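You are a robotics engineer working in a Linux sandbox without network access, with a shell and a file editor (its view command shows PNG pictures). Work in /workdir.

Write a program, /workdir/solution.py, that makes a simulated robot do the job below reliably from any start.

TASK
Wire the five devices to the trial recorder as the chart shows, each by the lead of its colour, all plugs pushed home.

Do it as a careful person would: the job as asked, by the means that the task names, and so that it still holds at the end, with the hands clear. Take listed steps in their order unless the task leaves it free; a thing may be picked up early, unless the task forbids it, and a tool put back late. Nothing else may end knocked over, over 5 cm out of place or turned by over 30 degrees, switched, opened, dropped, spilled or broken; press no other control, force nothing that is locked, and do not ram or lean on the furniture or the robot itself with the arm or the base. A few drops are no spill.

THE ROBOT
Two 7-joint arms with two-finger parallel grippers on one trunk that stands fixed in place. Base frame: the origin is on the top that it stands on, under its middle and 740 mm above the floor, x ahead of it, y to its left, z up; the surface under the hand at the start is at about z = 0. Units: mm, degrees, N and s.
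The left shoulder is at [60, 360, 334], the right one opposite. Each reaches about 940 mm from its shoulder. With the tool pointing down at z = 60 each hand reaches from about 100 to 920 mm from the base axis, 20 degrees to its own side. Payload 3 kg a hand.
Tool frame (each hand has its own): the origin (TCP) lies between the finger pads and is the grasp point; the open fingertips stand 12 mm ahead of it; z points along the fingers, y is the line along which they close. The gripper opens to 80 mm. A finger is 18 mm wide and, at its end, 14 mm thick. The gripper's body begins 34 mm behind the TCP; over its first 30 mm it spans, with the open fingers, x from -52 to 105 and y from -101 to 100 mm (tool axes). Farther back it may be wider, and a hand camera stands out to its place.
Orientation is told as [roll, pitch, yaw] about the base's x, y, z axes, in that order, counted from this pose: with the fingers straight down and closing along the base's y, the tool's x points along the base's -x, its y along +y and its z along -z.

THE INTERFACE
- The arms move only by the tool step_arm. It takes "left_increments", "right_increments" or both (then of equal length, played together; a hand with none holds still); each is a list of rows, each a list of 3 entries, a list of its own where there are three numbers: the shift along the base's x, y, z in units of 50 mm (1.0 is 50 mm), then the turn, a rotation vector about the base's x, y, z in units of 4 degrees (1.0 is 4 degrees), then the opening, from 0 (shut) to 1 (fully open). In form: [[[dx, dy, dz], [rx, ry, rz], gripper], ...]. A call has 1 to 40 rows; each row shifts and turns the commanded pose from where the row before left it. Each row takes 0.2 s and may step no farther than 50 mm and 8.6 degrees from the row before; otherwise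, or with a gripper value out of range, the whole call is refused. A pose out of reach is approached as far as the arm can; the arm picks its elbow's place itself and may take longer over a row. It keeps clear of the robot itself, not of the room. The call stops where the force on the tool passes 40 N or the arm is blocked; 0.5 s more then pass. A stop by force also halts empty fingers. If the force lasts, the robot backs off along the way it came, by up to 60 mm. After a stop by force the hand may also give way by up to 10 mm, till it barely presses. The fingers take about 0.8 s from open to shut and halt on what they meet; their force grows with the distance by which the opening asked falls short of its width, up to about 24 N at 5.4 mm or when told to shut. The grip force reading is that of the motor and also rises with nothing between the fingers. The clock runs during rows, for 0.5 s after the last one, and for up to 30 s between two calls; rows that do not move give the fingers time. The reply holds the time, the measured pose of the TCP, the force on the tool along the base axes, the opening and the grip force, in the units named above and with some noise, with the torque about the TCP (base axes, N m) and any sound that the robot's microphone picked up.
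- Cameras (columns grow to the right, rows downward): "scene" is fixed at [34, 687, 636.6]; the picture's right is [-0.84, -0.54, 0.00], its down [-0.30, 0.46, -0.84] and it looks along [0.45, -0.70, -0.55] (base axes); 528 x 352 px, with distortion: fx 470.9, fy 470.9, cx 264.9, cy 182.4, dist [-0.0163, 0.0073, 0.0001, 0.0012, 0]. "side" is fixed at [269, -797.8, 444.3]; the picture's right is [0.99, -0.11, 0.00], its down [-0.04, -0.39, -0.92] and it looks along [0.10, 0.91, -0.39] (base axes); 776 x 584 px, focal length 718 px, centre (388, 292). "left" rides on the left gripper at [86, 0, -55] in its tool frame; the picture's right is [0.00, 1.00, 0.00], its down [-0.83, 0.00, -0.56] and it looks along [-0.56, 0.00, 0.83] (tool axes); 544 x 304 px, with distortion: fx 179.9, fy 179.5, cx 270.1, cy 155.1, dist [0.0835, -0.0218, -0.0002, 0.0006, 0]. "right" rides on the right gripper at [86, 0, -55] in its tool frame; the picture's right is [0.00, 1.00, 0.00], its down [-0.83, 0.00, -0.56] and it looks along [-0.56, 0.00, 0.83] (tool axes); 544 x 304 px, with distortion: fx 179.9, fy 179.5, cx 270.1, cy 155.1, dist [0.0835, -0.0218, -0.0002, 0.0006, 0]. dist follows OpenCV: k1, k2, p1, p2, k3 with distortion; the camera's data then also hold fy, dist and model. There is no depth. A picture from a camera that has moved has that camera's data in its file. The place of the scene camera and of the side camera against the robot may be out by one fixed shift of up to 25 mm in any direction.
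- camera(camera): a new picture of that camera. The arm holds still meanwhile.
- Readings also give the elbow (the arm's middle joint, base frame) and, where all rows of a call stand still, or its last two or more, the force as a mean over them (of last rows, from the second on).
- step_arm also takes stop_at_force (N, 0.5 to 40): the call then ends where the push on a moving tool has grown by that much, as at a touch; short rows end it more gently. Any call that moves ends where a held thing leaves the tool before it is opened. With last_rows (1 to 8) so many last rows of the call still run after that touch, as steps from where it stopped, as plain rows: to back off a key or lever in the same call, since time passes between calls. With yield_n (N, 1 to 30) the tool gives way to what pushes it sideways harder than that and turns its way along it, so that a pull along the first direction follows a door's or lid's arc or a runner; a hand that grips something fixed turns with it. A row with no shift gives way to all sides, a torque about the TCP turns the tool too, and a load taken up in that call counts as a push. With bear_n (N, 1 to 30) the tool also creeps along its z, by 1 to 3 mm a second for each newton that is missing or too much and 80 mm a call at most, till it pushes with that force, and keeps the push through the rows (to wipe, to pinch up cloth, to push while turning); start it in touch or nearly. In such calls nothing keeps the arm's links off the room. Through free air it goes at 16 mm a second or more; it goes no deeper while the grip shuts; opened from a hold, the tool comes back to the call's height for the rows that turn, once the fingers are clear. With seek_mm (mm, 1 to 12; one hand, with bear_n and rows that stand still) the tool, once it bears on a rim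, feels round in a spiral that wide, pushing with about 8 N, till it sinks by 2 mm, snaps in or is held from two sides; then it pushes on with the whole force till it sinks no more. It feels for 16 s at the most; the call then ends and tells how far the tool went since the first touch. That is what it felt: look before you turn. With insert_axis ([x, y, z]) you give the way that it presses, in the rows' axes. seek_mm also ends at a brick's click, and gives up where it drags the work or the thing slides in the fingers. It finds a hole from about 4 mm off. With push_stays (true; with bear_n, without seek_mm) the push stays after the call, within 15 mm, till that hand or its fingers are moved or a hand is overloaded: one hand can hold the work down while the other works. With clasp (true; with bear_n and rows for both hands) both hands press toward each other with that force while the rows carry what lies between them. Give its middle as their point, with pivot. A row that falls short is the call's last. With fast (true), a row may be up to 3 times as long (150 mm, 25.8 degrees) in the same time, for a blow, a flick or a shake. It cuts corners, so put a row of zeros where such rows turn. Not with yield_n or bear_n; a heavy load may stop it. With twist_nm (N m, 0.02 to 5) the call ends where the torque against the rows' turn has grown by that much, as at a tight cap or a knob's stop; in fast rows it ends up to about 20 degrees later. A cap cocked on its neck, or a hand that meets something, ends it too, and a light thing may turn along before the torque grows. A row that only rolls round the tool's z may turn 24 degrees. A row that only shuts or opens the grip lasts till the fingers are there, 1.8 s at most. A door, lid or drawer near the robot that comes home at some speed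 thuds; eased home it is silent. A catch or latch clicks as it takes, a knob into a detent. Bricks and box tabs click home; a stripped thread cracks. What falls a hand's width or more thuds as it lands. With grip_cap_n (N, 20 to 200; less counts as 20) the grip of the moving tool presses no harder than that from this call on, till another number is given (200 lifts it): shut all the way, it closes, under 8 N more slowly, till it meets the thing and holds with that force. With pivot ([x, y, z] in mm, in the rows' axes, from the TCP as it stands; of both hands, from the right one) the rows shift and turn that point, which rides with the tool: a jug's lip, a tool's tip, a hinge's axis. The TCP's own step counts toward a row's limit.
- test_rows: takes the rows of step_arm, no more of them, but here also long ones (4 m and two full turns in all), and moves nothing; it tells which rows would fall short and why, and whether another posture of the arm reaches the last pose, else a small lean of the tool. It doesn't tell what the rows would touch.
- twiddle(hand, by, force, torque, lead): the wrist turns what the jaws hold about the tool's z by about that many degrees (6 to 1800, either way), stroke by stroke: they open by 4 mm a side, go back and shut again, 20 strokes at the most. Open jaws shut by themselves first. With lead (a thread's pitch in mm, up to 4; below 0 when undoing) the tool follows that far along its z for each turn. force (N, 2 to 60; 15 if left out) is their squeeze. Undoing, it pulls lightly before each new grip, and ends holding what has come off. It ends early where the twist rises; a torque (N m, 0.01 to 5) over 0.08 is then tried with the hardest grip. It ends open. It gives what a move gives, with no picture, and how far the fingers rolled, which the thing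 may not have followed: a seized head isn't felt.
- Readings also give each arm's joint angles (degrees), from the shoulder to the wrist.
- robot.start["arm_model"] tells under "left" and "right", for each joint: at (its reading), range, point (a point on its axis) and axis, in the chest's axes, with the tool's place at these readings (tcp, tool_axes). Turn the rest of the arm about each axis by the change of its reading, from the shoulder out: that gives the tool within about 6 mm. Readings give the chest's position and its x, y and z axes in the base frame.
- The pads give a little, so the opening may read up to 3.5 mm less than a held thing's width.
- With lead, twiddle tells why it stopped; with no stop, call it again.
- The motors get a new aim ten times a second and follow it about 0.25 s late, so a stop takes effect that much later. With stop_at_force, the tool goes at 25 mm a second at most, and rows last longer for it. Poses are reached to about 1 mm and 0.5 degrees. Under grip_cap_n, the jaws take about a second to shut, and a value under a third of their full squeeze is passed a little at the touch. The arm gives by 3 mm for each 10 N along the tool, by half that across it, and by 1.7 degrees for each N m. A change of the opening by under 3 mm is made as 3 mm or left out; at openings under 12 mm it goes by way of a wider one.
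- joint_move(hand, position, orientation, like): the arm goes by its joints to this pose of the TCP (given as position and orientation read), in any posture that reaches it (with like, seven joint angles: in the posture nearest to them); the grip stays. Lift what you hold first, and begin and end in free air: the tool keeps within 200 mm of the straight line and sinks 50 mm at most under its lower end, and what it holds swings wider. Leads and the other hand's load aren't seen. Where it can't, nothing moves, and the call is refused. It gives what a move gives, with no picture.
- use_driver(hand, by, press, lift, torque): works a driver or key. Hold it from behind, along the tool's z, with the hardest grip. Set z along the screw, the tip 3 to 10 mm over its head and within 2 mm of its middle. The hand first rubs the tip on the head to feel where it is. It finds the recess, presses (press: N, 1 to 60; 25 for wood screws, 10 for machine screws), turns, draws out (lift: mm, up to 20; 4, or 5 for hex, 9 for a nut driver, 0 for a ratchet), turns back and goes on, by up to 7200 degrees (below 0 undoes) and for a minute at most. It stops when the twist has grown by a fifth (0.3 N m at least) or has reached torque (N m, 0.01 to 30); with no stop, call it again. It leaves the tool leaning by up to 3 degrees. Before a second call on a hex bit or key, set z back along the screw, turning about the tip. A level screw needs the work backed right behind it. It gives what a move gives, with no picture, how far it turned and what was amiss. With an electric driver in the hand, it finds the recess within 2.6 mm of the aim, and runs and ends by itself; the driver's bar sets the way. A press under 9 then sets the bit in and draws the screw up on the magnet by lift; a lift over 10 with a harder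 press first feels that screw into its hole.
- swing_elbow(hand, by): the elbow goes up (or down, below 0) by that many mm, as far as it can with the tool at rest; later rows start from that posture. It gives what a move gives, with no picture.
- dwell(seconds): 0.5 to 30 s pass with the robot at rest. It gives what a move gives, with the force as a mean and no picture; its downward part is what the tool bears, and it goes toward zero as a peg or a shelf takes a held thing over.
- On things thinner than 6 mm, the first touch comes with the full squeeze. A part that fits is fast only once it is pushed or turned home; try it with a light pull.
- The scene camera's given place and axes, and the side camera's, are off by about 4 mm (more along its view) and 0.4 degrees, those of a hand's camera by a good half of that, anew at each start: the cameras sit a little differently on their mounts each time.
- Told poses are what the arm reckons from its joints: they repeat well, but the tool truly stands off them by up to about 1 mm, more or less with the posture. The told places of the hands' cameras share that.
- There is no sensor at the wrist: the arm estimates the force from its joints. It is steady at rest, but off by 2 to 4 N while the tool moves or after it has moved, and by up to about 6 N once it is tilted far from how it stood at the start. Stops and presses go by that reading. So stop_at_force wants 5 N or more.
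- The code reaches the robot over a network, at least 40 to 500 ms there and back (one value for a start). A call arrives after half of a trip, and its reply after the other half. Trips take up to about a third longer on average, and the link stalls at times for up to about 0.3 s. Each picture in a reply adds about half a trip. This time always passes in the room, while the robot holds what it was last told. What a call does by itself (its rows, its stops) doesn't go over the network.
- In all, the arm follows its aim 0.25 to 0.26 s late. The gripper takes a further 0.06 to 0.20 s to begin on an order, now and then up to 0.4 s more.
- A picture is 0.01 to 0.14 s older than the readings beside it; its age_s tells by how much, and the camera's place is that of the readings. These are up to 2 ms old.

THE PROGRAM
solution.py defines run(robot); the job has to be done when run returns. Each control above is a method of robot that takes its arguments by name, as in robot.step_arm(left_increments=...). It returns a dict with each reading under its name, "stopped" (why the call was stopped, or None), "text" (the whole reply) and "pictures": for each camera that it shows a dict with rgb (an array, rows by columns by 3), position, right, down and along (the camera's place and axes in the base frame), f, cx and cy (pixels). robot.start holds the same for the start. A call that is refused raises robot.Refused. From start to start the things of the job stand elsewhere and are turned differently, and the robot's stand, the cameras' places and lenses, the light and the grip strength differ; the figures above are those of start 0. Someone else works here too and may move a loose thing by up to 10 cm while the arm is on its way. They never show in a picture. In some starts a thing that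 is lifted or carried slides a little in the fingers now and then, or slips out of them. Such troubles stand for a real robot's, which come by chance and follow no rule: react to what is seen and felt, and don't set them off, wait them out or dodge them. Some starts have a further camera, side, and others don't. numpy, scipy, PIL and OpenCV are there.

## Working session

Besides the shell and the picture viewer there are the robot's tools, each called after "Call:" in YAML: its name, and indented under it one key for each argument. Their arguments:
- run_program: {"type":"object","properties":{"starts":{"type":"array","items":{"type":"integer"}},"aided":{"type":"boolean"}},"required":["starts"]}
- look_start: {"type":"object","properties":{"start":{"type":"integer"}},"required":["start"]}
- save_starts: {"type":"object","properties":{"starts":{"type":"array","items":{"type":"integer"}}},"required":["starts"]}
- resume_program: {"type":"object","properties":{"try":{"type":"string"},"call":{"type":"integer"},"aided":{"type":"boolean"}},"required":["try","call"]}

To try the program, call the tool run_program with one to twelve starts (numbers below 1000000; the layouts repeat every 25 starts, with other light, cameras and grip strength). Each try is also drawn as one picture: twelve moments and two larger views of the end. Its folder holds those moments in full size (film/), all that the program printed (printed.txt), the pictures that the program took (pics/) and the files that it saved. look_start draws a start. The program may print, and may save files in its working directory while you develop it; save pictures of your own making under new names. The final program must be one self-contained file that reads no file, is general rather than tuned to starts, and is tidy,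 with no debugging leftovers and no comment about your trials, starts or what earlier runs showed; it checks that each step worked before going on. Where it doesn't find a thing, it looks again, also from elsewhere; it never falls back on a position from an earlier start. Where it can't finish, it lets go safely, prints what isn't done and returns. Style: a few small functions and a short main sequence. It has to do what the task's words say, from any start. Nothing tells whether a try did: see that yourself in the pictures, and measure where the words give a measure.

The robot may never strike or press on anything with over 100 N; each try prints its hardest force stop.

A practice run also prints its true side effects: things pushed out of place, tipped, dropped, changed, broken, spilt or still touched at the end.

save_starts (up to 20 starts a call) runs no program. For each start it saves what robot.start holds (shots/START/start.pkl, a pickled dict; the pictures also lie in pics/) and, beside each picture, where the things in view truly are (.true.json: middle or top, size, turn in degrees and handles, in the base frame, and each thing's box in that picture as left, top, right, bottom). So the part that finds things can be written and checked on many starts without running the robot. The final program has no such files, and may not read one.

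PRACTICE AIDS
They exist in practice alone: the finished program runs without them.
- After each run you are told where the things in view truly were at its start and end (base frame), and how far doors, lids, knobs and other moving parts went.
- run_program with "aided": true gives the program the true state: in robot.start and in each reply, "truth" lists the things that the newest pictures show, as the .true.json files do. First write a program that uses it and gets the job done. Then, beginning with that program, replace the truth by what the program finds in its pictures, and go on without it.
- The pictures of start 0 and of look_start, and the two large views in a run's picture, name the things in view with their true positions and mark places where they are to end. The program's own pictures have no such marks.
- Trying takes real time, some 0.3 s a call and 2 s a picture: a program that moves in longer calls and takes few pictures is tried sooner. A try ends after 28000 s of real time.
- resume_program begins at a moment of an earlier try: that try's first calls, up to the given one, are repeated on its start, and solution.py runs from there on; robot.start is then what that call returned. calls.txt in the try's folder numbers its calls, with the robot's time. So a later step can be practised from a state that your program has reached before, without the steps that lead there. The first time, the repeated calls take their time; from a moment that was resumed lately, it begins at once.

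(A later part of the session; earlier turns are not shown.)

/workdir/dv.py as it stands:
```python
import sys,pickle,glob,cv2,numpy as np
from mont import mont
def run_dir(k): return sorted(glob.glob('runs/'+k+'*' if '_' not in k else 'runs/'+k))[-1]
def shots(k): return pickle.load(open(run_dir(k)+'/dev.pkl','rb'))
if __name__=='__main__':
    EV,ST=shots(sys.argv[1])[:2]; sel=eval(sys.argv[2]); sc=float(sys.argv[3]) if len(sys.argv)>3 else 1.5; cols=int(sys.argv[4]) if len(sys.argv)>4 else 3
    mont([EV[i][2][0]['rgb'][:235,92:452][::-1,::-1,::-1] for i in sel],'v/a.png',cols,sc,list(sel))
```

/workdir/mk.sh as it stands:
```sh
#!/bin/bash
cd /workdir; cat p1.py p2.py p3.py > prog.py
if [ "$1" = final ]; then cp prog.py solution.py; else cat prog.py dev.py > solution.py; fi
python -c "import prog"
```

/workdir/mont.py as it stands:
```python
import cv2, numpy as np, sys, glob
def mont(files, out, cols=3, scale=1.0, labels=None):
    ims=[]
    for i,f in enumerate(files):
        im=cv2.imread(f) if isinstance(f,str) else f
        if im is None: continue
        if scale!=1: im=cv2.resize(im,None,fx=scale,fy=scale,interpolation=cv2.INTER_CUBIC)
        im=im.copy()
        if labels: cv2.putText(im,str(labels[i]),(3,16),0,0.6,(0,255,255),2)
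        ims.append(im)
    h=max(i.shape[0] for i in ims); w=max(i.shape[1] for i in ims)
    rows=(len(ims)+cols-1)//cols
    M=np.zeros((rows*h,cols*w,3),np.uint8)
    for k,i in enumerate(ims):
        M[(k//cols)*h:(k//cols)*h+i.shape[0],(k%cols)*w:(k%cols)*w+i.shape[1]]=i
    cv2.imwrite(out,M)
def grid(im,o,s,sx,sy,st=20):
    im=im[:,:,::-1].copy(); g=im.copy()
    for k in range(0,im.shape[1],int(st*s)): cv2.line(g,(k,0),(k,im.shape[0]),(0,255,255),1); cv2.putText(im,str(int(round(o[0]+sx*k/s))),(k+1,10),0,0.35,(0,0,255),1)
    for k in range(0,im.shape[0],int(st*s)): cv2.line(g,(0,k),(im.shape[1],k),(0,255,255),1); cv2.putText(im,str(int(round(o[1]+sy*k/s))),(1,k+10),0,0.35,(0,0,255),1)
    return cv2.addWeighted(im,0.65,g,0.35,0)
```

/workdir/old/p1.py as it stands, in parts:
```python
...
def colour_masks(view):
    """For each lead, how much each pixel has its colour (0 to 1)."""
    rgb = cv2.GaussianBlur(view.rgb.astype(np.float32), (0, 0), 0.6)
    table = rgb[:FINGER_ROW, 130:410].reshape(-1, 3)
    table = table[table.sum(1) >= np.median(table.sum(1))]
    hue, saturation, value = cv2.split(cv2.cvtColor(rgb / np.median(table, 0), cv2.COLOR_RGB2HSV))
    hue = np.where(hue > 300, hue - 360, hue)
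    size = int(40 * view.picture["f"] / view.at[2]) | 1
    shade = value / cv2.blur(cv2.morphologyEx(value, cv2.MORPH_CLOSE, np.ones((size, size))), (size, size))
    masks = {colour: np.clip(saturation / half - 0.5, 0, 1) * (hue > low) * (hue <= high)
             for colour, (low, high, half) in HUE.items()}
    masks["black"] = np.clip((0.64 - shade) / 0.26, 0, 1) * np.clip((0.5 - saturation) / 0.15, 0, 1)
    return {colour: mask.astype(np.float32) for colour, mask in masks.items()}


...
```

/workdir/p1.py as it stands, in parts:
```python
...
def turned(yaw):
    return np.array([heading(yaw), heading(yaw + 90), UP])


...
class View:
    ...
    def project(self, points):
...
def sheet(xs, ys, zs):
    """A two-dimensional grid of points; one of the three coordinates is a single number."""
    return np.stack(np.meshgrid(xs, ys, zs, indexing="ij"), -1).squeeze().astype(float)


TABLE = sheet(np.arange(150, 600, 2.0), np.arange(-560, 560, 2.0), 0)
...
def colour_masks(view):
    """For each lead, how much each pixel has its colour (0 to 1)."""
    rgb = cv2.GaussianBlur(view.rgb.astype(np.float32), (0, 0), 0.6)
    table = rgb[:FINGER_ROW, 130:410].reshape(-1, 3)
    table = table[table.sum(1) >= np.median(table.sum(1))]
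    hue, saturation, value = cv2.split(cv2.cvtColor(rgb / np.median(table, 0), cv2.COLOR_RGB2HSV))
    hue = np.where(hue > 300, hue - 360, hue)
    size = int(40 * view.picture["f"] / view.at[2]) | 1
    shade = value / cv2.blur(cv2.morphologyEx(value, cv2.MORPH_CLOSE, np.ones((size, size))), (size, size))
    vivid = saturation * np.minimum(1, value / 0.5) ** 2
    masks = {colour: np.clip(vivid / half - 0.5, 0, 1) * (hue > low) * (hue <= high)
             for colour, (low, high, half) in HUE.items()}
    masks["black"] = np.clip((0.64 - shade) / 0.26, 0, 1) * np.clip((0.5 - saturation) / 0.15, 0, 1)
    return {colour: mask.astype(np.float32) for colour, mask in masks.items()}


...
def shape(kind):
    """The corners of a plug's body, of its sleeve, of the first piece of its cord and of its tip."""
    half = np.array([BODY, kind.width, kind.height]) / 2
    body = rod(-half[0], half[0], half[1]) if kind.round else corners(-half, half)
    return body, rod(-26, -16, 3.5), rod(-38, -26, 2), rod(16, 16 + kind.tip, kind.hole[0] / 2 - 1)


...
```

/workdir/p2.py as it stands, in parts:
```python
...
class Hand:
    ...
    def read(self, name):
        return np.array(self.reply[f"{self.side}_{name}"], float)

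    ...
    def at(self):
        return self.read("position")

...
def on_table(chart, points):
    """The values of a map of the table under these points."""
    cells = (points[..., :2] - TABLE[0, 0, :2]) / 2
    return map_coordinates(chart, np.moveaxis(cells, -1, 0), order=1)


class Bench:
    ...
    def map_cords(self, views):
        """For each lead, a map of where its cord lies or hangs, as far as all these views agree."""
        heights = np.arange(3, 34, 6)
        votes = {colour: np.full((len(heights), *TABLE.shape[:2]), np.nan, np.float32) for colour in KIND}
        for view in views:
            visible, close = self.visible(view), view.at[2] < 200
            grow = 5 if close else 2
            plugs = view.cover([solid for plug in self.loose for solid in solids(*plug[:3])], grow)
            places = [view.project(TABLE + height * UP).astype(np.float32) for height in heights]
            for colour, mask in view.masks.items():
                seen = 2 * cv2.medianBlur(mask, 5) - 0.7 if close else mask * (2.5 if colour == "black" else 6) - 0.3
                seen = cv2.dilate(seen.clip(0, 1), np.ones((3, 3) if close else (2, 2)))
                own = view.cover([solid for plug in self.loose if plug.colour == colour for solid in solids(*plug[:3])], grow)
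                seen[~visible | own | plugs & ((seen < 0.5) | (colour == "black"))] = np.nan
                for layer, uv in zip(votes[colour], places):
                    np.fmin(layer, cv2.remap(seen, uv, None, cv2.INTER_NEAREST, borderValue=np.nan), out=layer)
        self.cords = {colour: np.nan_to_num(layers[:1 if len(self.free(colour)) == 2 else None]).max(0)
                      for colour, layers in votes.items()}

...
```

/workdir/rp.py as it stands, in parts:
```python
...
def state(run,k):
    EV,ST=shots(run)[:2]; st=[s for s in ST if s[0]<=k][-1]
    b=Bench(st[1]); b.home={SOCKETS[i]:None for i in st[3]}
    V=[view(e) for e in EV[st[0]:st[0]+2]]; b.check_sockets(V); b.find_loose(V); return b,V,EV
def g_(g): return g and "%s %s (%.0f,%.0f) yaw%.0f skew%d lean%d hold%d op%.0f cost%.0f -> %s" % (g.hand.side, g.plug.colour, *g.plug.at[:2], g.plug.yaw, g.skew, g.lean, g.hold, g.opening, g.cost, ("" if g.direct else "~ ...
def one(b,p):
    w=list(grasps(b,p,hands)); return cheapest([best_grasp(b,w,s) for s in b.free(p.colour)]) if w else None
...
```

View /workdir/v/a.png

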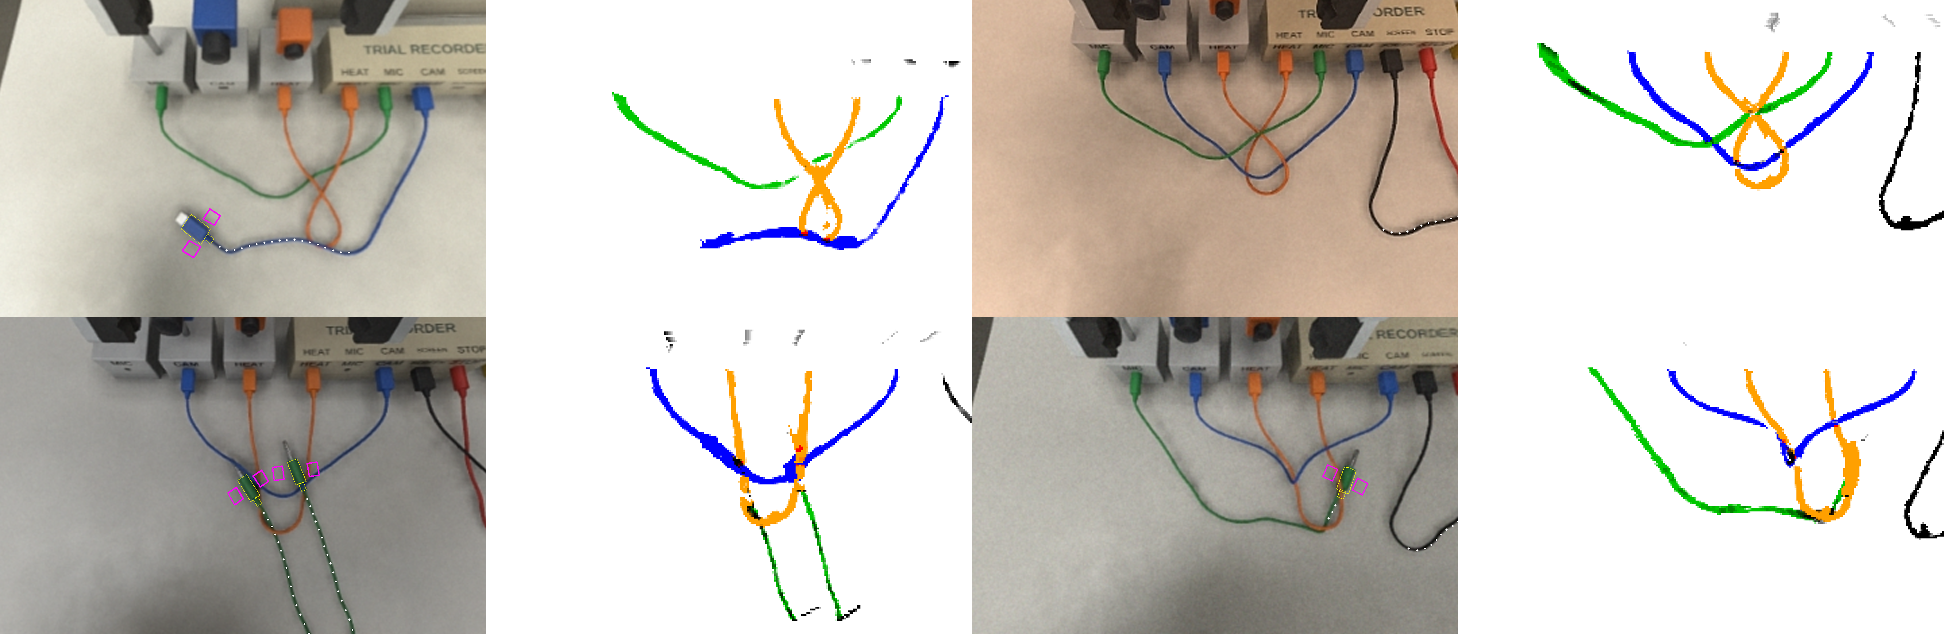

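```bash
cd /workdir && cat > t6.py <<'E'
from rp import *
ims=[]
for run,k in (('013_start4',46),('013_start2',54),('013_start6',53),('013_start1',56)):
    b,V,EV=state(run,k); p=[p for p in b.loose if p.colour=='black'][-1]; g=one(b,p)
    pts=sheet(np.arange(-25,25),np.arange(-30,30),0)@turned(p.yaw)+p.at
    print(run,{c:round(float(on_table(m,pts).mean()),3) for c,m in b.cords.items()},g_(g))
    v=V[1]; u=v.project(p.at).astype(int); rgb=cv2.GaussianBlur(v.rgb.astype(np.float32),(0,0),.6); t=np.median(rgb[60:190,130:410].reshape(-1,3),0)
    print((rgb[u[1],u[0]-12:u[0]+1:2]/t).round(2).tolist())
    ims.append(cv2.resize(v.rgb[u[1]-30:u[1]+30,u[0]-40:u[0]+40,::-1][::-1,::-1],None,fx=5,fy=5,interpolation=0))
    c=((p.at[:2]-TABLE[0,0,:2])/2).astype(int); im=np.full((*TABLE.shape[:2],3),255.)
    for cc,col in dict(black=(0,0,0),green=(0,200,0),blue=(255,0,0),orange=(0,160,255),red=(0,0,255)).items():
        m=b.cords[cc][...,None]; im=im*(1-m)+m*np.array(col)
    ims.append(cv2.resize(im[c[0]-30:c[0]+30,c[1]-40:c[1]+40][::-1,::-1].astype(np.uint8),None,fx=5,fy=5,interpolation=0))
mont(ims,'v/a.png',4,0.8)
E
python t6.py
```

```text
013_start4 {'green': 0.0, 'blue': 0.0, 'orange': 0.0, 'red': 0.47, 'black': 0.0} right black (396,-222) yaw-42 skew0 lean10 hold16 op34 cost765 -> devSCREEN
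[[0.9900000095367432, 1.0, 1.0], [0.9399999976158142, 0.949999988079071, 0.9599999785423279], [0.8600000143051147, 0.8700000047683716, 0.8700000047683716], [0.6000000238418579, 0.5899999737739563, 0.6000000238418579], [0.3700000047683716, 0.28999999165534973, 0.28999999165534973], [0.5299999713897705, 0.2800000011920929, 0.2800000011920929], [0.6200000047683716, 0.28999999165534973, 0.30000001192092896]]
013_start2 {'green': 0.0, 'blue': 0.0, 'orange': 0.0, 'red': 0.53, 'black': 0.0} left black (339,-214) yaw5 skew0 lean10 hold16 op34 cost842 -> recSCREEN
[[1.0499999523162842, 1.059999942779541, 1.0700000524520874], [1.0, 1.0099999904632568, 1.0199999809265137], [0.8799999952316284, 0.8899999856948853, 0.8899999856948853], [0.6800000071525574, 0.6800000071525574, 0.6899999976158142], [0.4000000059604645, 0.33000001311302185, 0.3400000035762787], [0.5699999928474426, 0.3100000023841858, 0.3100000023841858], [0.7400000095367432, 0.3499999940395355, 0.3400000035762787]]
013_start6 {'green': 0.0, 'blue': 0.0, 'orange': 0.0, 'red': 0.452, 'black': 0.002} right black (366,-183) yaw-14 skew0 lean10 hold16 op34 cost251 -> devSCREEN
[[0.9300000071525574, 0.9300000071525574, 0.9300000071525574], [0.8299999833106995, 0.8299999833106995, 0.8199999928474426], [0.8199999928474426, 0.699999988079071, 0.6899999976158142], [0.6899999976158142, 0.3499999940395355, 0.3400000035762787], [0.38999998569488525, 0.23999999463558197, 0.23999999463558197], [0.3199999928474426, 0.30000001192092896, 0.3100000023841858], [0.30000001192092896, 0.30000001192092896, 0.3100000023841858]]
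013_start1 {'green': 0.0, 'blue': 0.0, 'orange': 0.0, 'red': 0.438, 'black': 0.0} right black (342,-107) yaw-30 skew0 lean10 hold16 op34 cost263 -> devSCREEN
[[0.8600000143051147, 0.8500000238418579, 0.8500000238418579], [0.7900000214576721, 0.7799999713897705, 0.7699999809265137], [0.7200000286102295, 0.6299999952316284, 0.6200000047683716], [0.6100000143051147, 0.3700000047683716, 0.36000001430511475], [0.41999998688697815, 0.23000000417232513, 0.23000000417232513], [0.33000001311302185, 0.30000001192092896, 0.30000001192092896], [0.33000001311302185, 0.33000001311302185, 0.3400000035762787]]
```

View /workdir/v/a.png

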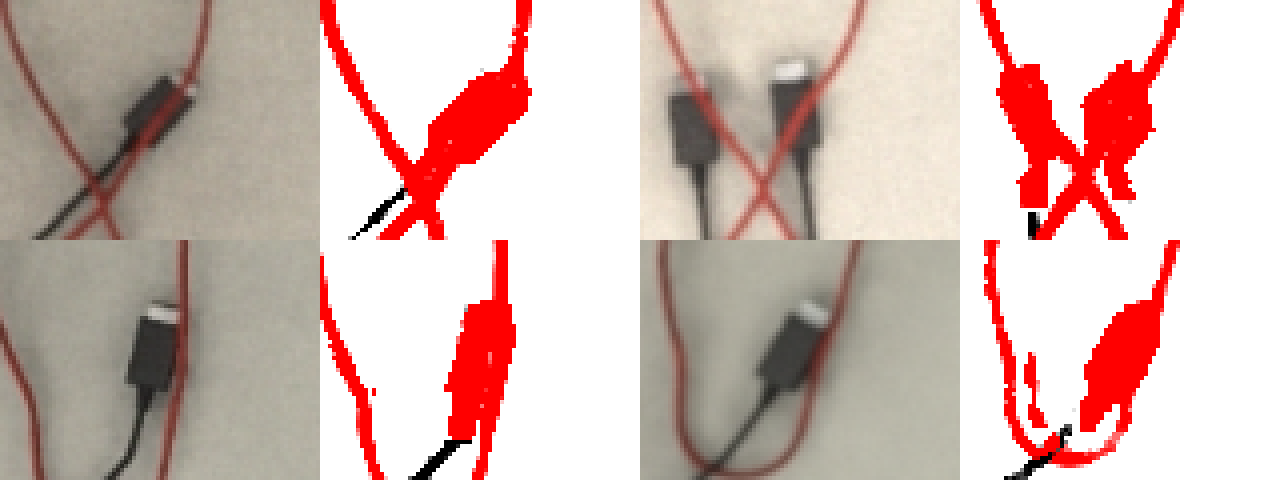

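```bash
cd /workdir && python - <<'E'
s=open('p2.py').read()
old=s[s.index("                seen[~visible | own | plugs"):s.index("        self.cords = {colour: np.nan_to_num")]
new='''                seen[~visible | own | plugs & (colour == "black")] = np.nan
                beneath = np.where(plugs & (seen < 0.5), np.nan, seen)
                for layer, uv, height in zip(votes[colour], places, heights):
                    vote = cv2.remap(beneath if height < 6 else seen, uv, None, cv2.INTER_NEAREST, borderValue=np.nan)
                    np.fmin(layer, vote, out=layer)
'''
open('p2.py','w').write(s.replace(old,new))
s=open('p1.py').read()
s=s.replace('''    vivid = saturation * np.minimum(1, value / 0.5) ** 2
    masks = {colour: np.clip(vivid /''','''    masks = {colour: np.clip(saturation /''')
open('p1.py','w').write(s)
E
./mk.sh; python t6.py | grep 013
```

```text
013_start4 {'green': 0.0, 'blue': 0.0, 'orange': 0.0, 'red': 0.327, 'black': 0.0} right black (396,-222) yaw-42 skew0 lean10 hold16 op34 cost188 -> devSCREEN
013_start2 {'green': 0.0, 'blue': 0.0, 'orange': 0.0, 'red': 0.444, 'black': 0.0} left black (339,-214) yaw5 skew0 lean10 hold16 op34 cost837 -> recSCREEN
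[[1.0499999523162842, 1.059999942779541, 1.0700000524520874], [1.0, 1.0099999904632568, 1.0199999809265137], [0.8799999952316284, 0.8899999856948853, 0.8899999856948853], [0.6800000071525574, 0.6800000071525574, 0.6899999976158142], [0.4000000059604645, 0.33000001311302185, 0.3400000035762787], [0.5699999928474426, 0.3100000023841858, 0.3100000023841858], [0.7400000095367432, 0.3499999940395355, 0.3400000035762787]]
013_start6 {'green': 0.0, 'blue': 0.0, 'orange': 0.002, 'red': 0.165, 'black': 0.002} right black (366,-184) yaw-14 skew0 lean10 hold16 op34 cost207 -> devSCREEN
013_start1 {'green': 0.0, 'blue': 0.0, 'orange': 0.0, 'red': 0.184, 'black': 0.0} right black (342,-107) yaw-30 skew0 lean10 hold16 op34 cost245 -> devSCREEN
[[0.8600000143051147, 0.8500000238418579, 0.8500000238418579], [0.7900000214576721, 0.7799999713897705, 0.7699999809265137], [0.7200000286102295, 0.6299999952316284, 0.6200000047683716], [0.6100000143051147, 0.3700000047683716, 0.36000001430511475], [0.41999998688697815, 0.23000000417232513, 0.23000000417232513], [0.33000001311302185, 0.30000001192092896, 0.30000001192092896], [0.33000001311302185, 0.33000001311302185, 0.3400000035762787]]
```

Call:
run_program:
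  starts: [0,1,2,4,5,6,7,10,11,12,13,14]

```text
start 0: the program ran to its end; ended at 870 s after 315 calls; force stops 0; side effects: none; picture: runs/017_start0/film.png
truly, at the start (base frame, mm): green lead middle [236.0, 91.0, 3.0]; green plug middle [354.0, 154.0, 7.0], turned -71.0 degrees; green plug middle [368.0, 109.0, 8.0], turned -72.0 degrees; blue lead middle [336.0, 249.0, 3.0]; blue plug middle [461.0, 263.0, 7.0], turned -94.0 degrees; blue plug middle [457.0, 216.0, 7.0], turned -94.0 degrees; orange lead middle [350.0, 111.0, 3.0]; orange plug middle [474.0, 121.0, 7.0], turned -96.0 degrees; orange plug middle [470.0, 73.0, 7.0], turned -97.0 degrees; red lead middle [286.0, -201.0, 3.0]; red plug middle [409.0, -256.0, 8.0], turned -124.0 degrees; red plug middle [381.0, -296.0, 8.0], turned -124.0 degrees; black lead middle [356.0, -114.0, 3.0]; black plug middle [475.0, -148.0, 6.0], turned -117.0 degrees; black plug middle [453.0, -190.0, 6.0], turned -117.0 degrees; wiring chart middle [737.0, 15.0, 173.0], turned -89.0 degrees
truly, at the end (base frame, mm): green lead middle [436.0, 173.0, 33.0]; green plug middle [502.0, 355.0, 35.0], turned -89.0 degrees; green plug middle [503.0, 48.0, 35.0], turned -90.0 degrees; blue lead middle [400.0, 144.0, 19.0]; blue plug middle [495.0, 270.0, 35.0], turned -91.0 degrees; blue plug middle [495.0, 1.0, 36.0], turned -91.0 degrees; orange lead middle [438.0, 73.0, 36.0]; orange plug middle [494.0, 184.0, 35.0], turned -89.0 degrees; orange plug middle [495.0, 97.0, 35.0], turned -91.0 degrees; red lead middle [374.0, -143.0, 17.0]; red plug middle [503.0, -96.0, 35.0], turned -90.0 degrees; red plug middle [504.0, -195.0, 35.0], turned -90.0 degrees; black lead middle [394.0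, -170.0, 22.0]; black plug middle [493.0, -49.0, 36.0], turned -89.0 degrees; black plug middle [492.0, -308.0, 35.0], turned -96.0 degrees; wiring chart middle [737.0, 15.0, 173.0], turned -89.0 degrees
cycles 14 calls 254 real 1535

start 1: the program ran to its end; ended at 562 s after 244 calls; force stops 0; side effects: none; picture: runs/017_start1/film.png
truly, at the start (base frame, mm): green lead middle [312.0, 156.0, 3.0]; green plug middle [427.0, 226.0, 8.0], turned -69.0 degrees; green plug middle [444.0, 181.0, 8.0], turned -69.0 degrees; blue lead middle [216.0, 221.0, 3.0]; blue plug middle [303.0, 312.0, 7.0], turned -55.0 degrees; blue plug middle [331.0, 273.0, 7.0], turned -55.0 degrees; orange lead middle [293.0, 21.0, 3.0]; orange plug middle [378.0, 112.0, 7.0], turned -53.0 degrees; orange plug middle [407.0, 74.0, 7.0], turned -56.0 degrees; red lead middle [333.0, -102.0, 3.0]; red plug middle [465.0, -124.0, 8.0], turned -107.0 degrees; red plug middle [449.0, -168.0, 8.0], turned -109.0 degrees; black lead middle [219.0, -46.0, 5.0]; black plug middle [345.0, -56.0, 6.0], turned -106.0 degrees; black plug middle [327.0, -103.0, 6.0], turned -104.0 degrees; wiring chart middle [733.0, -17.0, 173.0], turned -89.0 degrees
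truly, at the end (base frame, mm): green lead middle [408.0, 251.0, 17.0]; green plug middle [504.0, 405.0, 35.0], turned -90.0 degrees; green plug middle [504.0, 98.0, 35.0], turned -90.0 degrees; blue lead middle [395.0, 185.0, 22.0]; blue plug middle [495.0, 320.0, 35.0], turned -90.0 degrees; blue plug middle [495.0, 50.0, 35.0], turned -90.0 degrees; orange lead middle [374.0, 190.0, 16.0]; orange plug middle [494.0, 235.0, 35.0], turned -90.0 degrees; orange plug middle [495.0, 146.0, 35.0], turned -90.0 degrees; red lead middle [375.0, -90.0, 15.0]; red plug middle [504.0, -46.0, 35.0], turned -90.0 degrees; red plug middle [503.0, -145.0, 35.0], turned -90.0 degrees; black lead middle [393.0, -127.0, 21.0]; black plug middle [493.0, 2.0, 35.0], turned -89.0 degrees; black plug middle [492.0, -259.0, 35.0], turned -93.0 degrees; wiring chart middle [733.0, -17.0, 173.0], turned -89.0 degrees
cycles 11 calls 201 real 942

start 2: the program ran to its end; ended at 1357 s after 561 calls; force stops 3, the hardest at 54 N; side effects: none; picture: runs/017_start2/film.png
truly, at the start (base frame, mm): green lead middle [233.0, 70.0, 3.0]; green plug middle [367.0, 73.0, 8.0], turned -99.0 degrees; green plug middle [359.0, 26.0, 8.0], turned -99.0 degrees; blue lead middle [220.0, 153.0, 3.0]; blue plug middle [340.0, 187.0, 7.0], turned -85.0 degrees; blue plug middle [344.0, 139.0, 7.0], turned -85.0 degrees; orange lead middle [278.0, -101.0, 3.0]; orange plug middle [390.0, -46.0, 7.0], turned -75.0 degrees; orange plug middle [403.0, -92.0, 7.0], turned -75.0 degrees; red lead middle [294.0, -285.0, 3.0]; red plug middle [423.0, -323.0, 8.0], turned -117.0 degrees; red plug middle [401.0, -366.0, 8.0], turned -117.0 degrees; black lead middle [217.0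, -205.0, 3.0]; black plug middle [334.0, -165.0, 6.0], turned -82.0 degrees; black plug middle [341.0, -213.0, 6.0], turned -83.0 degrees; wiring chart middle [689.0, -65.0, 173.0], turned -90.0 degrees
truly, at the end (base frame, mm): green lead middle [358.0, 148.0, 20.0]; green plug middle [452.0, 305.0, 35.0], turned -90.0 degrees; green plug middle [454.0, -2.0, 35.0], turned -90.0 degrees; blue lead middle [324.0, 137.0, 14.0]; blue plug middle [445.0, 220.0, 35.0], turned -90.0 degrees; blue plug middle [380.0, -23.0, 9.0], turned -120.0 degrees; orange lead middle [325.0, 92.0, 16.0]; orange plug middle [444.0, 134.0, 34.0], turned -88.0 degrees; orange plug middle [445.0, 46.0, 35.0], turned -91.0 degrees; red lead middle [328.0, -191.0, 25.0]; red plug middle [454.0, -146.0, 35.0], turned -90.0 degrees; red plug middle [454.0, -245.0, 35.0], turned -89.0 degrees; black lead middle [345.0, -232.0, 20.0]; black plug middle [443.0, -98.0, 35.0], turned -89.0 degrees; black plug middle [443.0, -360.0, 35.0], turned -90.0 degrees; wiring chart middle [689.0, -65.0, 173.0], turned -90.0 degrees
Not done: the blue plug is not home in the recorder's CAM socket.
cycles 27 calls 466 real 2446

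start 4: the program ran to its end; ended at 1379 s after 607 calls; force stops 0; side effects: none; picture: runs/017_start4/film.png
truly, at the start (base frame, mm): green lead middle [227.0, 18.0, 3.0]; green plug middle [341.0, 87.0, 8.0], turned -70.0 degrees; green plug middle [358.0, 42.0, 8.0], turned -70.0 degrees; blue lead middle [294.0, 295.0, 3.0]; blue plug middle [419.0, 287.0, 7.0], turned -104.0 degrees; blue plug middle [407.0, 241.0, 7.0], turned -104.0 degrees; orange lead middle [331.0, 5.0, 5.0]; orange plug middle [459.0, 12.0, 7.0], turned -107.0 degrees; orange plug middle [444.0, -33.0, 7.0], turned -107.0 degrees; red lead middle [353.0, -241.0, 3.0]; red plug middle [481.0, -285.0, 8.0], turned -123.0 degrees; red plug middle [455.0, -325.0, 8.0], turned -123.0 degrees; black lead middle [305.0, -140.0, 3.0]; black plug middle [421.0, -183.0, 6.0], turned -122.0 degrees; black plug middle [396.0, -223.0, 6.0], turned -122.0 degrees; wiring chart middle [730.0, -31.0, 173.0], turned -90.0 degrees
truly, at the end (base frame, mm): green lead middle [406.0, 151.0, 22.0]; green plug middle [504.0, 305.0, 35.0], turned -90.0 degrees; green plug middle [502.0, -2.0, 35.0], turned -90.0 degrees; blue lead middle [396.0, 84.0, 16.0]; blue plug middle [495.0, 220.0, 35.0], turned -89.0 degrees; blue plug middle [495.0, -50.0, 35.0], turned -91.0 degrees; orange lead middle [377.0, 71.0, 17.0]; orange plug middle [495.0, 134.0, 35.0], turned -87.0 degrees; orange plug middle [494.0, 46.0, 34.0], turned -91.0 degrees; red lead middle [375.0, -200.0, 16.0]; red plug middle [504.0, -146.0, 35.0], turned -90.0 degrees; red plug middle [503.0, -245.0, 35.0], turned -90.0 degrees; black lead middle [393.0, -229.0, 19.0]; black plug middle [493.0, -99.0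, 35.0], turned -87.0 degrees; black plug middle [493.0, -360.0, 36.0], turned -90.0 degrees; wiring chart middle [730.0, -31.0, 173.0], turned -90.0 degrees
cycles 27 calls 463 real 2179

start 5: the program ran to its end; ended at 576 s after 238 calls; force stops 0; side effects: none; picture: runs/017_start5/film.png
truly, at the start (base frame, mm): green lead middle [330.0, 196.0, 3.0]; green plug middle [464.0, 194.0, 8.0], turned -102.0 degrees; green plug middle [454.0, 147.0, 8.0], turned -102.0 degrees; blue lead middle [293.0, 350.0, 3.0]; blue plug middle [415.0, 322.0, 7.0], turned -114.0 degrees; blue plug middle [396.0, 278.0, 7.0], turned -114.0 degrees; orange lead middle [293.0, 65.0, 3.0]; orange plug middle [409.0, 16.0, 7.0], turned -124.0 degrees; orange plug middle [382.0, -24.0, 7.0], turned -124.0 degrees; red lead middle [329.0, -217.0, 3.0]; red plug middle [448.0, -277.0, 8.0], turned -126.0 degrees; red plug middle [421.0, -317.0, 8.0], turned -128.0 degrees; black lead middle [322.0, -136.0, 3.0]; black plug middle [443.0, -154.0, 6.0], turned -105.0 degrees; black plug middle [429.0, -200.0, 6.0], turned -110.0 degrees; wiring chart middle [733.0, 24.0, 173.0], turned -88.0 degrees
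truly, at the end (base frame, mm): green lead middle [408.0, 197.0, 19.0]; green plug middle [503.0, 355.0, 35.0], turned -90.0 degrees; green plug middle [503.0, 48.0, 35.0], turned -90.0 degrees; blue lead middle [395.0, 144.0, 15.0]; blue plug middle [495.0, 269.0, 35.0], turned -88.0 degrees; blue plug middle [495.0, 1.0, 34.0], turned -94.0 degrees; orange lead middle [374.0, 143.0, 17.0]; orange plug middle [494.0, 185.0, 35.0], turned -91.0 degrees; orange plug middle [495.0, 96.0, 35.0], turned -91.0 degrees; red lead middle [375.0, -142.0, 15.0]; red plug middle [504.0, -96.0, 35.0], turned -90.0 degrees; red plug middle [504.0, -195.0, 35.0], turned -90.0 degrees; black lead middle [394.0, -180.0, 16.0]; black plug middle [493.0, -49.0, 35.0], turned -87.0 degrees; black plug middle [493.0, -310.0, 33.0], turned -91.0 degrees; wiring chart middle [733.0, 24.0, 173.0], turned -88.0 degrees
cycles 11 calls 195 real 987

start 6: the program ran to its end; ended at 1258 s after 522 calls; force stops 1, the hardest at 40 N; side effects: none; picture: runs/017_start6/film.png
truly, at the start (base frame, mm): green lead middle [186.0, 42.0, 3.0]; green plug middle [320.0, 55.0, 8.0], turned -95.0 degrees; green plug middle [315.0, 7.0, 8.0], turned -95.0 degrees; blue lead middle [349.0, 118.0, 3.0]; blue plug middle [451.0, 191.0, 7.0], turned -65.0 degrees; blue plug middle [471.0, 147.0, 7.0], turned -65.0 degrees; orange lead middle [311.0, 34.0, 5.0]; orange plug middle [432.0, 12.0, 7.0], turned -113.0 degrees; orange plug middle [413.0, -32.0, 7.0], turned -113.0 degrees; red lead middle [194.0, -212.0, 6.0]; red plug middle [327.0, -212.0, 8.0], turned -100.0 degrees; red plug middle [315.0, -272.0, 7.0], turned -115.0 degrees; black lead middle [268.0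, -182.0, 3.0]; black plug middle [363.0, -106.0, 6.0], turned -67.0 degrees; black plug middle [391.0, -150.0, 6.0], turned -65.0 degrees; wiring chart middle [726.0, 17.0, 173.0], turned -89.0 degrees
truly, at the end (base frame, mm): green lead middle [414.0, 204.0, 20.0]; green plug middle [503.0, 355.0, 35.0], turned -89.0 degrees; green plug middle [503.0, 48.0, 35.0], turned -90.0 degrees; blue lead middle [397.0, 138.0, 13.0]; blue plug middle [494.0, 269.0, 35.0], turned -88.0 degrees; blue plug middle [495.0, 1.0, 35.0], turned -91.0 degrees; orange lead middle [414.0, 176.0, 15.0]; orange plug middle [495.0, 96.0, 35.0], turned -90.0 degrees; orange plug middle [495.0, 185.0, 34.0], turned -90.0 degrees; red lead middle [384.0, -135.0, 19.0]; red plug middle [503.0, -195.0, 35.0], turned -90.0 degrees; red plug middle [504.0, -96.0, 35.0], turned -90.0 degrees; black lead middle [393.0, -177.0, 17.0]; black plug middle [493.0, -49.0, 35.0], turned -87.0 degrees; black plug middle [493.0, -309.0, 35.0], turned -94.0 degrees; wiring chart middle [726.0, 17.0, 173.0], turned -89.0 degrees
cycles 22 calls 367 real 1860

start 7: the program ran to its end; ended at 609 s after 246 calls; force stops 0; side effects: none; picture: runs/017_start7/film.png
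truly, at the start (base frame, mm): green lead middle [261.0, 107.0, 3.0]; green plug middle [383.0, 163.0, 8.0], turned -76.0 degrees; green plug middle [394.0, 116.0, 8.0], turned -76.0 degrees; blue lead middle [338.0, 194.0, 3.0]; blue plug middle [440.0, 266.0, 7.0], turned -66.0 degrees; blue plug middle [460.0, 223.0, 7.0], turned -66.0 degrees; orange lead middle [255.0, -26.0, 3.0]; orange plug middle [378.0, -1.0, 7.0], turned -89.0 degrees; orange plug middle [379.0, -49.0, 7.0], turned -89.0 degrees; red lead middle [261.0, -292.0, 3.0]; red plug middle [390.0, -257.0, 8.0], turned -85.0 degrees; red plug middle [394.0, -305.0, 8.0], turned -85.0 degrees; black lead middle [320.0, -216.0, 3.0]; black plug middle [431.0, -162.0, 6.0], turned -74.0 degrees; black plug middle [444.0, -208.0, 6.0], turned -74.0 degrees; wiring chart middle [732.0, 52.0, 173.0], turned -88.0 degrees
truly, at the end (base frame, mm): green lead middle [407.0, 196.0, 20.0]; green plug middle [504.0, 355.0, 35.0], turned -90.0 degrees; green plug middle [504.0, 48.0, 35.0], turned -90.0 degrees; blue lead middle [403.0, 143.0, 18.0]; blue plug middle [494.0, 270.0, 35.0], turned -90.0 degrees; blue plug middle [495.0, 0.0, 35.0], turned -90.0 degrees; orange lead middle [374.0, 143.0, 17.0]; orange plug middle [495.0, 185.0, 35.0], turned -91.0 degrees; orange plug middle [495.0, 96.0, 35.0], turned -90.0 degrees; red lead middle [374.0, -144.0, 17.0]; red plug middle [504.0, -96.0, 35.0], turned -90.0 degrees; red plug middle [504.0, -195.0, 35.0], turned -90.0 degrees; black lead middle [395.0, -178.0, 16.0]; black plug middle [493.0, -48.0, 35.0], turned -90.0 degrees; black plug middle [493.0, -310.0, 35.0], turned -91.0 degrees; wiring chart middle [732.0, 52.0, 173.0], turned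 -88.0 degrees
cycles 11 calls 204 real 1022

start 10: the program ran to its end; ended at 838 s after 322 calls; force stops 0; side effects: none; picture: runs/017_start10/film.png
truly, at the start (base frame, mm): green lead middle [298.0, 185.0, 3.0]; green plug middle [430.0, 193.0, 8.0], turned -93.0 degrees; green plug middle [427.0, 145.0, 8.0], turned -98.0 degrees; blue lead middle [221.0, 230.0, 4.0]; blue plug middle [328.0, 296.0, 7.0], turned -66.0 degrees; blue plug middle [340.0, 263.0, 7.0], turned -66.0 degrees; orange lead middle [268.0, -69.0, 3.0]; orange plug middle [372.0, 1.0, 7.0], turned -67.0 degrees; orange plug middle [390.0, -44.0, 7.0], turned -68.0 degrees; red lead middle [326.0, -272.0, 3.0]; red plug middle [455.0, -237.0, 8.0], turned -85.0 degrees; red plug middle [459.0, -285.0, 8.0], turned -85.0 degrees; black lead middle [215.0, -126.0, 3.0]; black plug middle [335.0, -99.0, 7.0], turned -87.0 degrees; black plug middle [338.0, -145.0, 6.0], turned -87.0 degrees; wiring chart middle [736.0, 17.0, 173.0], turned -90.0 degrees
truly, at the end (base frame, mm): green lead middle [408.0, 202.0, 16.0]; green plug middle [503.0, 355.0, 35.0], turned -90.0 degrees; green plug middle [503.0, 48.0, 35.0], turned -90.0 degrees; blue lead middle [395.0, 134.0, 20.0]; blue plug middle [494.0, 270.0, 35.0], turned -89.0 degrees; blue plug middle [495.0, 0.0, 35.0], turned -90.0 degrees; orange lead middle [381.0, 113.0, 15.0]; orange plug middle [495.0, 185.0, 35.0], turned -89.0 degrees; orange plug middle [495.0, 95.0, 35.0], turned -88.0 degrees; red lead middle [375.0, -150.0, 16.0]; red plug middle [503.0, -96.0, 35.0], turned -90.0 degrees; red plug middle [504.0, -195.0, 35.0], turned -90.0 degrees; black lead middle [394.0, -177.0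, 19.0]; black plug middle [492.0, -48.0, 36.0], turned -89.0 degrees; black plug middle [493.0, -309.0, 35.0], turned -91.0 degrees; wiring chart middle [736.0, 17.0, 173.0], turned -90.0 degrees
cycles 15 calls 266 real 1418

start 11: the program ran to its end; ended at 640 s after 253 calls; force stops 0; side effects: none; picture: runs/017_start11/film.png
truly, at the start (base frame, mm): green lead middle [312.0, 266.0, 4.0]; green plug middle [440.0, 247.0, 8.0], turned -114.0 degrees; green plug middle [430.0, 192.0, 8.0], turned -110.0 degrees; blue lead middle [358.0, 273.0, 4.0]; blue plug middle [455.0, 351.0, 7.0], turned -60.0 degrees; blue plug middle [478.0, 309.0, 7.0], turned -61.0 degrees; orange lead middle [305.0, 53.0, 3.0]; orange plug middle [413.0, 114.0, 7.0], turned -71.0 degrees; orange plug middle [430.0, 69.0, 7.0], turned -71.0 degrees; red lead middle [342.0, -169.0, 3.0]; red plug middle [469.0, -212.0, 8.0], turned -119.0 degrees; red plug middle [445.0, -254.0, 8.0], turned -119.0 degrees; black lead middle [243.0, -26.0, 3.0]; black plug middle [366.0, -11.0, 6.0], turned -93.0 degrees; black plug middle [362.0, -59.0, 6.0], turned -96.0 degrees; wiring chart middle [729.0, 43.0, 173.0], turned -91.0 degrees
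truly, at the end (base frame, mm): green lead middle [406.0, 247.0, 18.0]; green plug middle [503.0, 405.0, 35.0], turned -89.0 degrees; green plug middle [503.0, 98.0, 35.0], turned -90.0 degrees; blue lead middle [406.0, 195.0, 22.0]; blue plug middle [494.0, 320.0, 35.0], turned -90.0 degrees; blue plug middle [495.0, 51.0, 35.0], turned -92.0 degrees; orange lead middle [388.0, 153.0, 18.0]; orange plug middle [495.0, 235.0, 35.0], turned -89.0 degrees; orange plug middle [495.0, 146.0, 35.0], turned -90.0 degrees; red lead middle [383.0, -71.0, 22.0]; red plug middle [502.0, -46.0, 35.0], turned -90.0 degrees; red plug middle [502.0, -145.0, 35.0], turned -90.0 degrees; black lead middle [370.0, -10.0, 11.0]; black plug middle [493.0, 2.0, 35.0], turned -91.0 degrees; black plug middle [484.0, -19.0, 6.0], turned -71.0 degrees; wiring chart middle [729.0, 43.0, 173.0], turned -91.0 degrees
Not done: the black plug is not home in the device's SCREEN socket.
cycles 11 calls 210 real 1170

start 12: the program ran to its end; ended at 915 s after 381 calls; force stops 0; side effects: none; picture: runs/017_start12/film.png
truly, at the start (base frame, mm): green lead middle [284.0, 162.0, 4.0]; green plug middle [414.0, 123.0, 8.0], turned -110.0 degrees; green plug middle [388.0, 83.0, 8.0], turned -116.0 degrees; blue lead middle [347.0, 194.0, 3.0]; blue plug middle [435.0, 282.0, 7.0], turned -55.0 degrees; blue plug middle [463.0, 243.0, 7.0], turned -56.0 degrees; orange lead middle [330.0, -57.0, 3.0]; orange plug middle [452.0, -42.0, 7.0], turned -91.0 degrees; orange plug middle [451.0, -90.0, 7.0], turned -91.0 degrees; red lead middle [252.0, -196.0, 3.0]; red plug middle [379.0, -239.0, 8.0], turned -119.0 degrees; red plug middle [356.0, -281.0,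 8.0], turned -119.0 degrees; black lead middle [244.0, -49.0, 3.0]; black plug middle [365.0, -75.0, 6.0], turned -114.0 degrees; black plug middle [345.0, -119.0, 6.0], turned -114.0 degrees; wiring chart middle [728.0, 11.0, 173.0], turned -89.0 degrees
truly, at the end (base frame, mm): green lead middle [405.0, 204.0, 22.0]; green plug middle [504.0, 355.0, 35.0], turned -90.0 degrees; green plug middle [504.0, 48.0, 35.0], turned -90.0 degrees; blue lead middle [412.0, 146.0, 22.0]; blue plug middle [495.0, 270.0, 35.0], turned -90.0 degrees; blue plug middle [495.0, 0.0, 35.0], turned -91.0 degrees; orange lead middle [388.0, 103.0, 18.0]; orange plug middle [495.0, 185.0, 35.0], turned -90.0 degrees; orange plug middle [495.0, 96.0, 35.0], turned -90.0 degrees; red lead middle [376.0, -134.0, 15.0]; red plug middle [504.0, -96.0, 35.0], turned -90.0 degrees; red plug middle [504.0, -195.0, 35.0], turned -90.0 degrees; black lead middle [400.0, -173.0, 18.0]; black plug middle [493.0, -48.0, 35.0], turned -90.0 degrees; black plug middle [493.0, -310.0, 35.0], turned -90.0 degrees; wiring chart middle [728.0, 11.0, 173.0], turned -89.0 degrees
cycles 18 calls 314 real 1578

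start 13: the program ran to its end; ended at 1269 s after 533 calls; force stops 1, the hardest at 40 N; side effects: none; picture: runs/017_start13/film.png
truly, at the start (base frame, mm): green lead middle [335.0, -44.0, 3.0]; green plug middle [455.0, 15.0, 8.0], turned -74.0 degrees; green plug middle [468.0, -31.0, 8.0], turned -74.0 degrees; blue lead middle [257.0, 95.0, 3.0]; blue plug middle [347.0, 183.0, 7.0], turned -57.0 degrees; blue plug middle [373.0, 143.0, 7.0], turned -57.0 degrees; orange lead middle [363.0, -199.0, 7.0]; orange plug middle [459.0, -122.0, 7.0], turned -63.0 degrees; orange plug middle [481.0, -165.0, 7.0], turned -63.0 degrees; red lead middle [266.0, -382.0, 3.0]; red plug middle [388.0, -328.0, 8.0], turned -76.0 degrees; red plug middle [400.0, -375.0, 8.0], turned -76.0 degrees; black lead middle [262.0, -195.0, 2.0]; black plug middle [382.0, -169.0, 6.0], turned -89.0 degrees; black plug middle [383.0, -217.0, 6.0], turned -89.0 degrees; wiring chart middle [740.0, -109.0, 173.0], turned -90.0 degrees
truly, at the end (base frame, mm): green lead middle [405.0, 101.0, 17.0]; green plug middle [503.0, 255.0, 35.0], turned -90.0 degrees; green plug middle [503.0, -52.0, 35.0], turned -90.0 degrees; blue lead middle [395.0, 40.0, 21.0]; blue plug middle [495.0, 170.0, 35.0], turned -90.0 degrees; blue plug middle [494.0, -99.0, 35.0], turned -93.0 degrees; orange lead middle [392.0, 55.0, 41.0]; orange plug middle [495.0, -4.0, 36.0], turned 90.0 degrees; orange plug middle [495.0, 85.0, 35.0], turned -90.0 degrees; red lead middle [388.0, -202.0, 18.0]; red plug middle [504.0, -196.0, 35.0], turned -90.0 degrees; red plug middle [503.0, -295.0, 35.0], turned -90.0 degrees; black lead middle [397.0, -274.0, 17.0]; black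 plug middle [493.0, -149.0, 35.0], turned -89.0 degrees; black plug middle [493.0, -410.0, 35.0], turned -91.0 degrees; wiring chart middle [740.0, -109.0, 173.0], turned -90.0 degrees
cycles 25 calls 430 real 2191

start 14: the program ran to its end; ended at 1108 s after 468 calls; force stops 0; side effects: none; picture: runs/017_start14/film.png
truly, at the start (base frame, mm): green lead middle [311.0, 153.0, 3.0]; green plug middle [436.0, 201.0, 8.0], turned -79.0 degrees; green plug middle [444.0, 154.0, 8.0], turned -79.0 degrees; blue lead middle [310.0, 254.0, 3.0]; blue plug middle [403.0, 338.0, 7.0], turned -59.0 degrees; blue plug middle [428.0, 297.0, 7.0], turned -59.0 degrees; orange lead middle [343.0, -58.0, 3.0]; orange plug middle [454.0, -6.0, 7.0], turned -70.0 degrees; orange plug middle [470.0, -51.0, 7.0], turned -70.0 degrees; red lead middle [332.0, -245.0, 4.0]; red plug middle [458.0, -285.0, 7.0], turned -117.0 degrees; red plug middle [440.0, -327.0, 7.0], turned -122.0 degrees; black lead middle [282.0, -160.0, 3.0]; black plug middle [383.0, -88.0, 6.0], turned -65.0 degrees; black plug middle [401.0, -132.0, 6.0], turned -69.0 degrees; wiring chart middle [730.0, -77.0, 173.0], turned -90.0 degrees
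truly, at the end (base frame, mm): green lead middle [413.0, 185.0, 19.0]; green plug middle [503.0, 355.0, 35.0], turned -89.0 degrees; green plug middle [503.0, 48.0, 35.0], turned -90.0 degrees; blue lead middle [397.0, 141.0, 18.0]; blue plug middle [495.0, 270.0, 35.0], turned -90.0 degrees; blue plug middle [495.0, 1.0, 35.0], turned -91.0 degrees; orange lead middle [379.0, 123.0, 19.0]; orange plug middle [495.0, 184.0, 35.0], turned -89.0 degrees; orange plug middle [495.0, 96.0, 35.0], turned -90.0 degrees; red lead middle [384.0, -157.0, 33.0]; red plug middle [503.0, -96.0, 35.0], turned -90.0 degrees; red plug middle [504.0, -195.0, 35.0], turned -90.0 degrees; black lead middle [318.0, -120.0, 11.0]; black plug middle [464.0, -116.0, 7.0], turned -138.0 degrees; black plug middle [324.0, -105.0, 15.0], turned -10.0 degrees; wiring chart middle [730.0, -77.0, 173.0], turned -90.0 degrees
Not done: the black plug is not home in the recorder's SCREEN socket.
Not done: the black plug is not home in the device's SCREEN socket.
cycles 27 calls 360 real 1987
```

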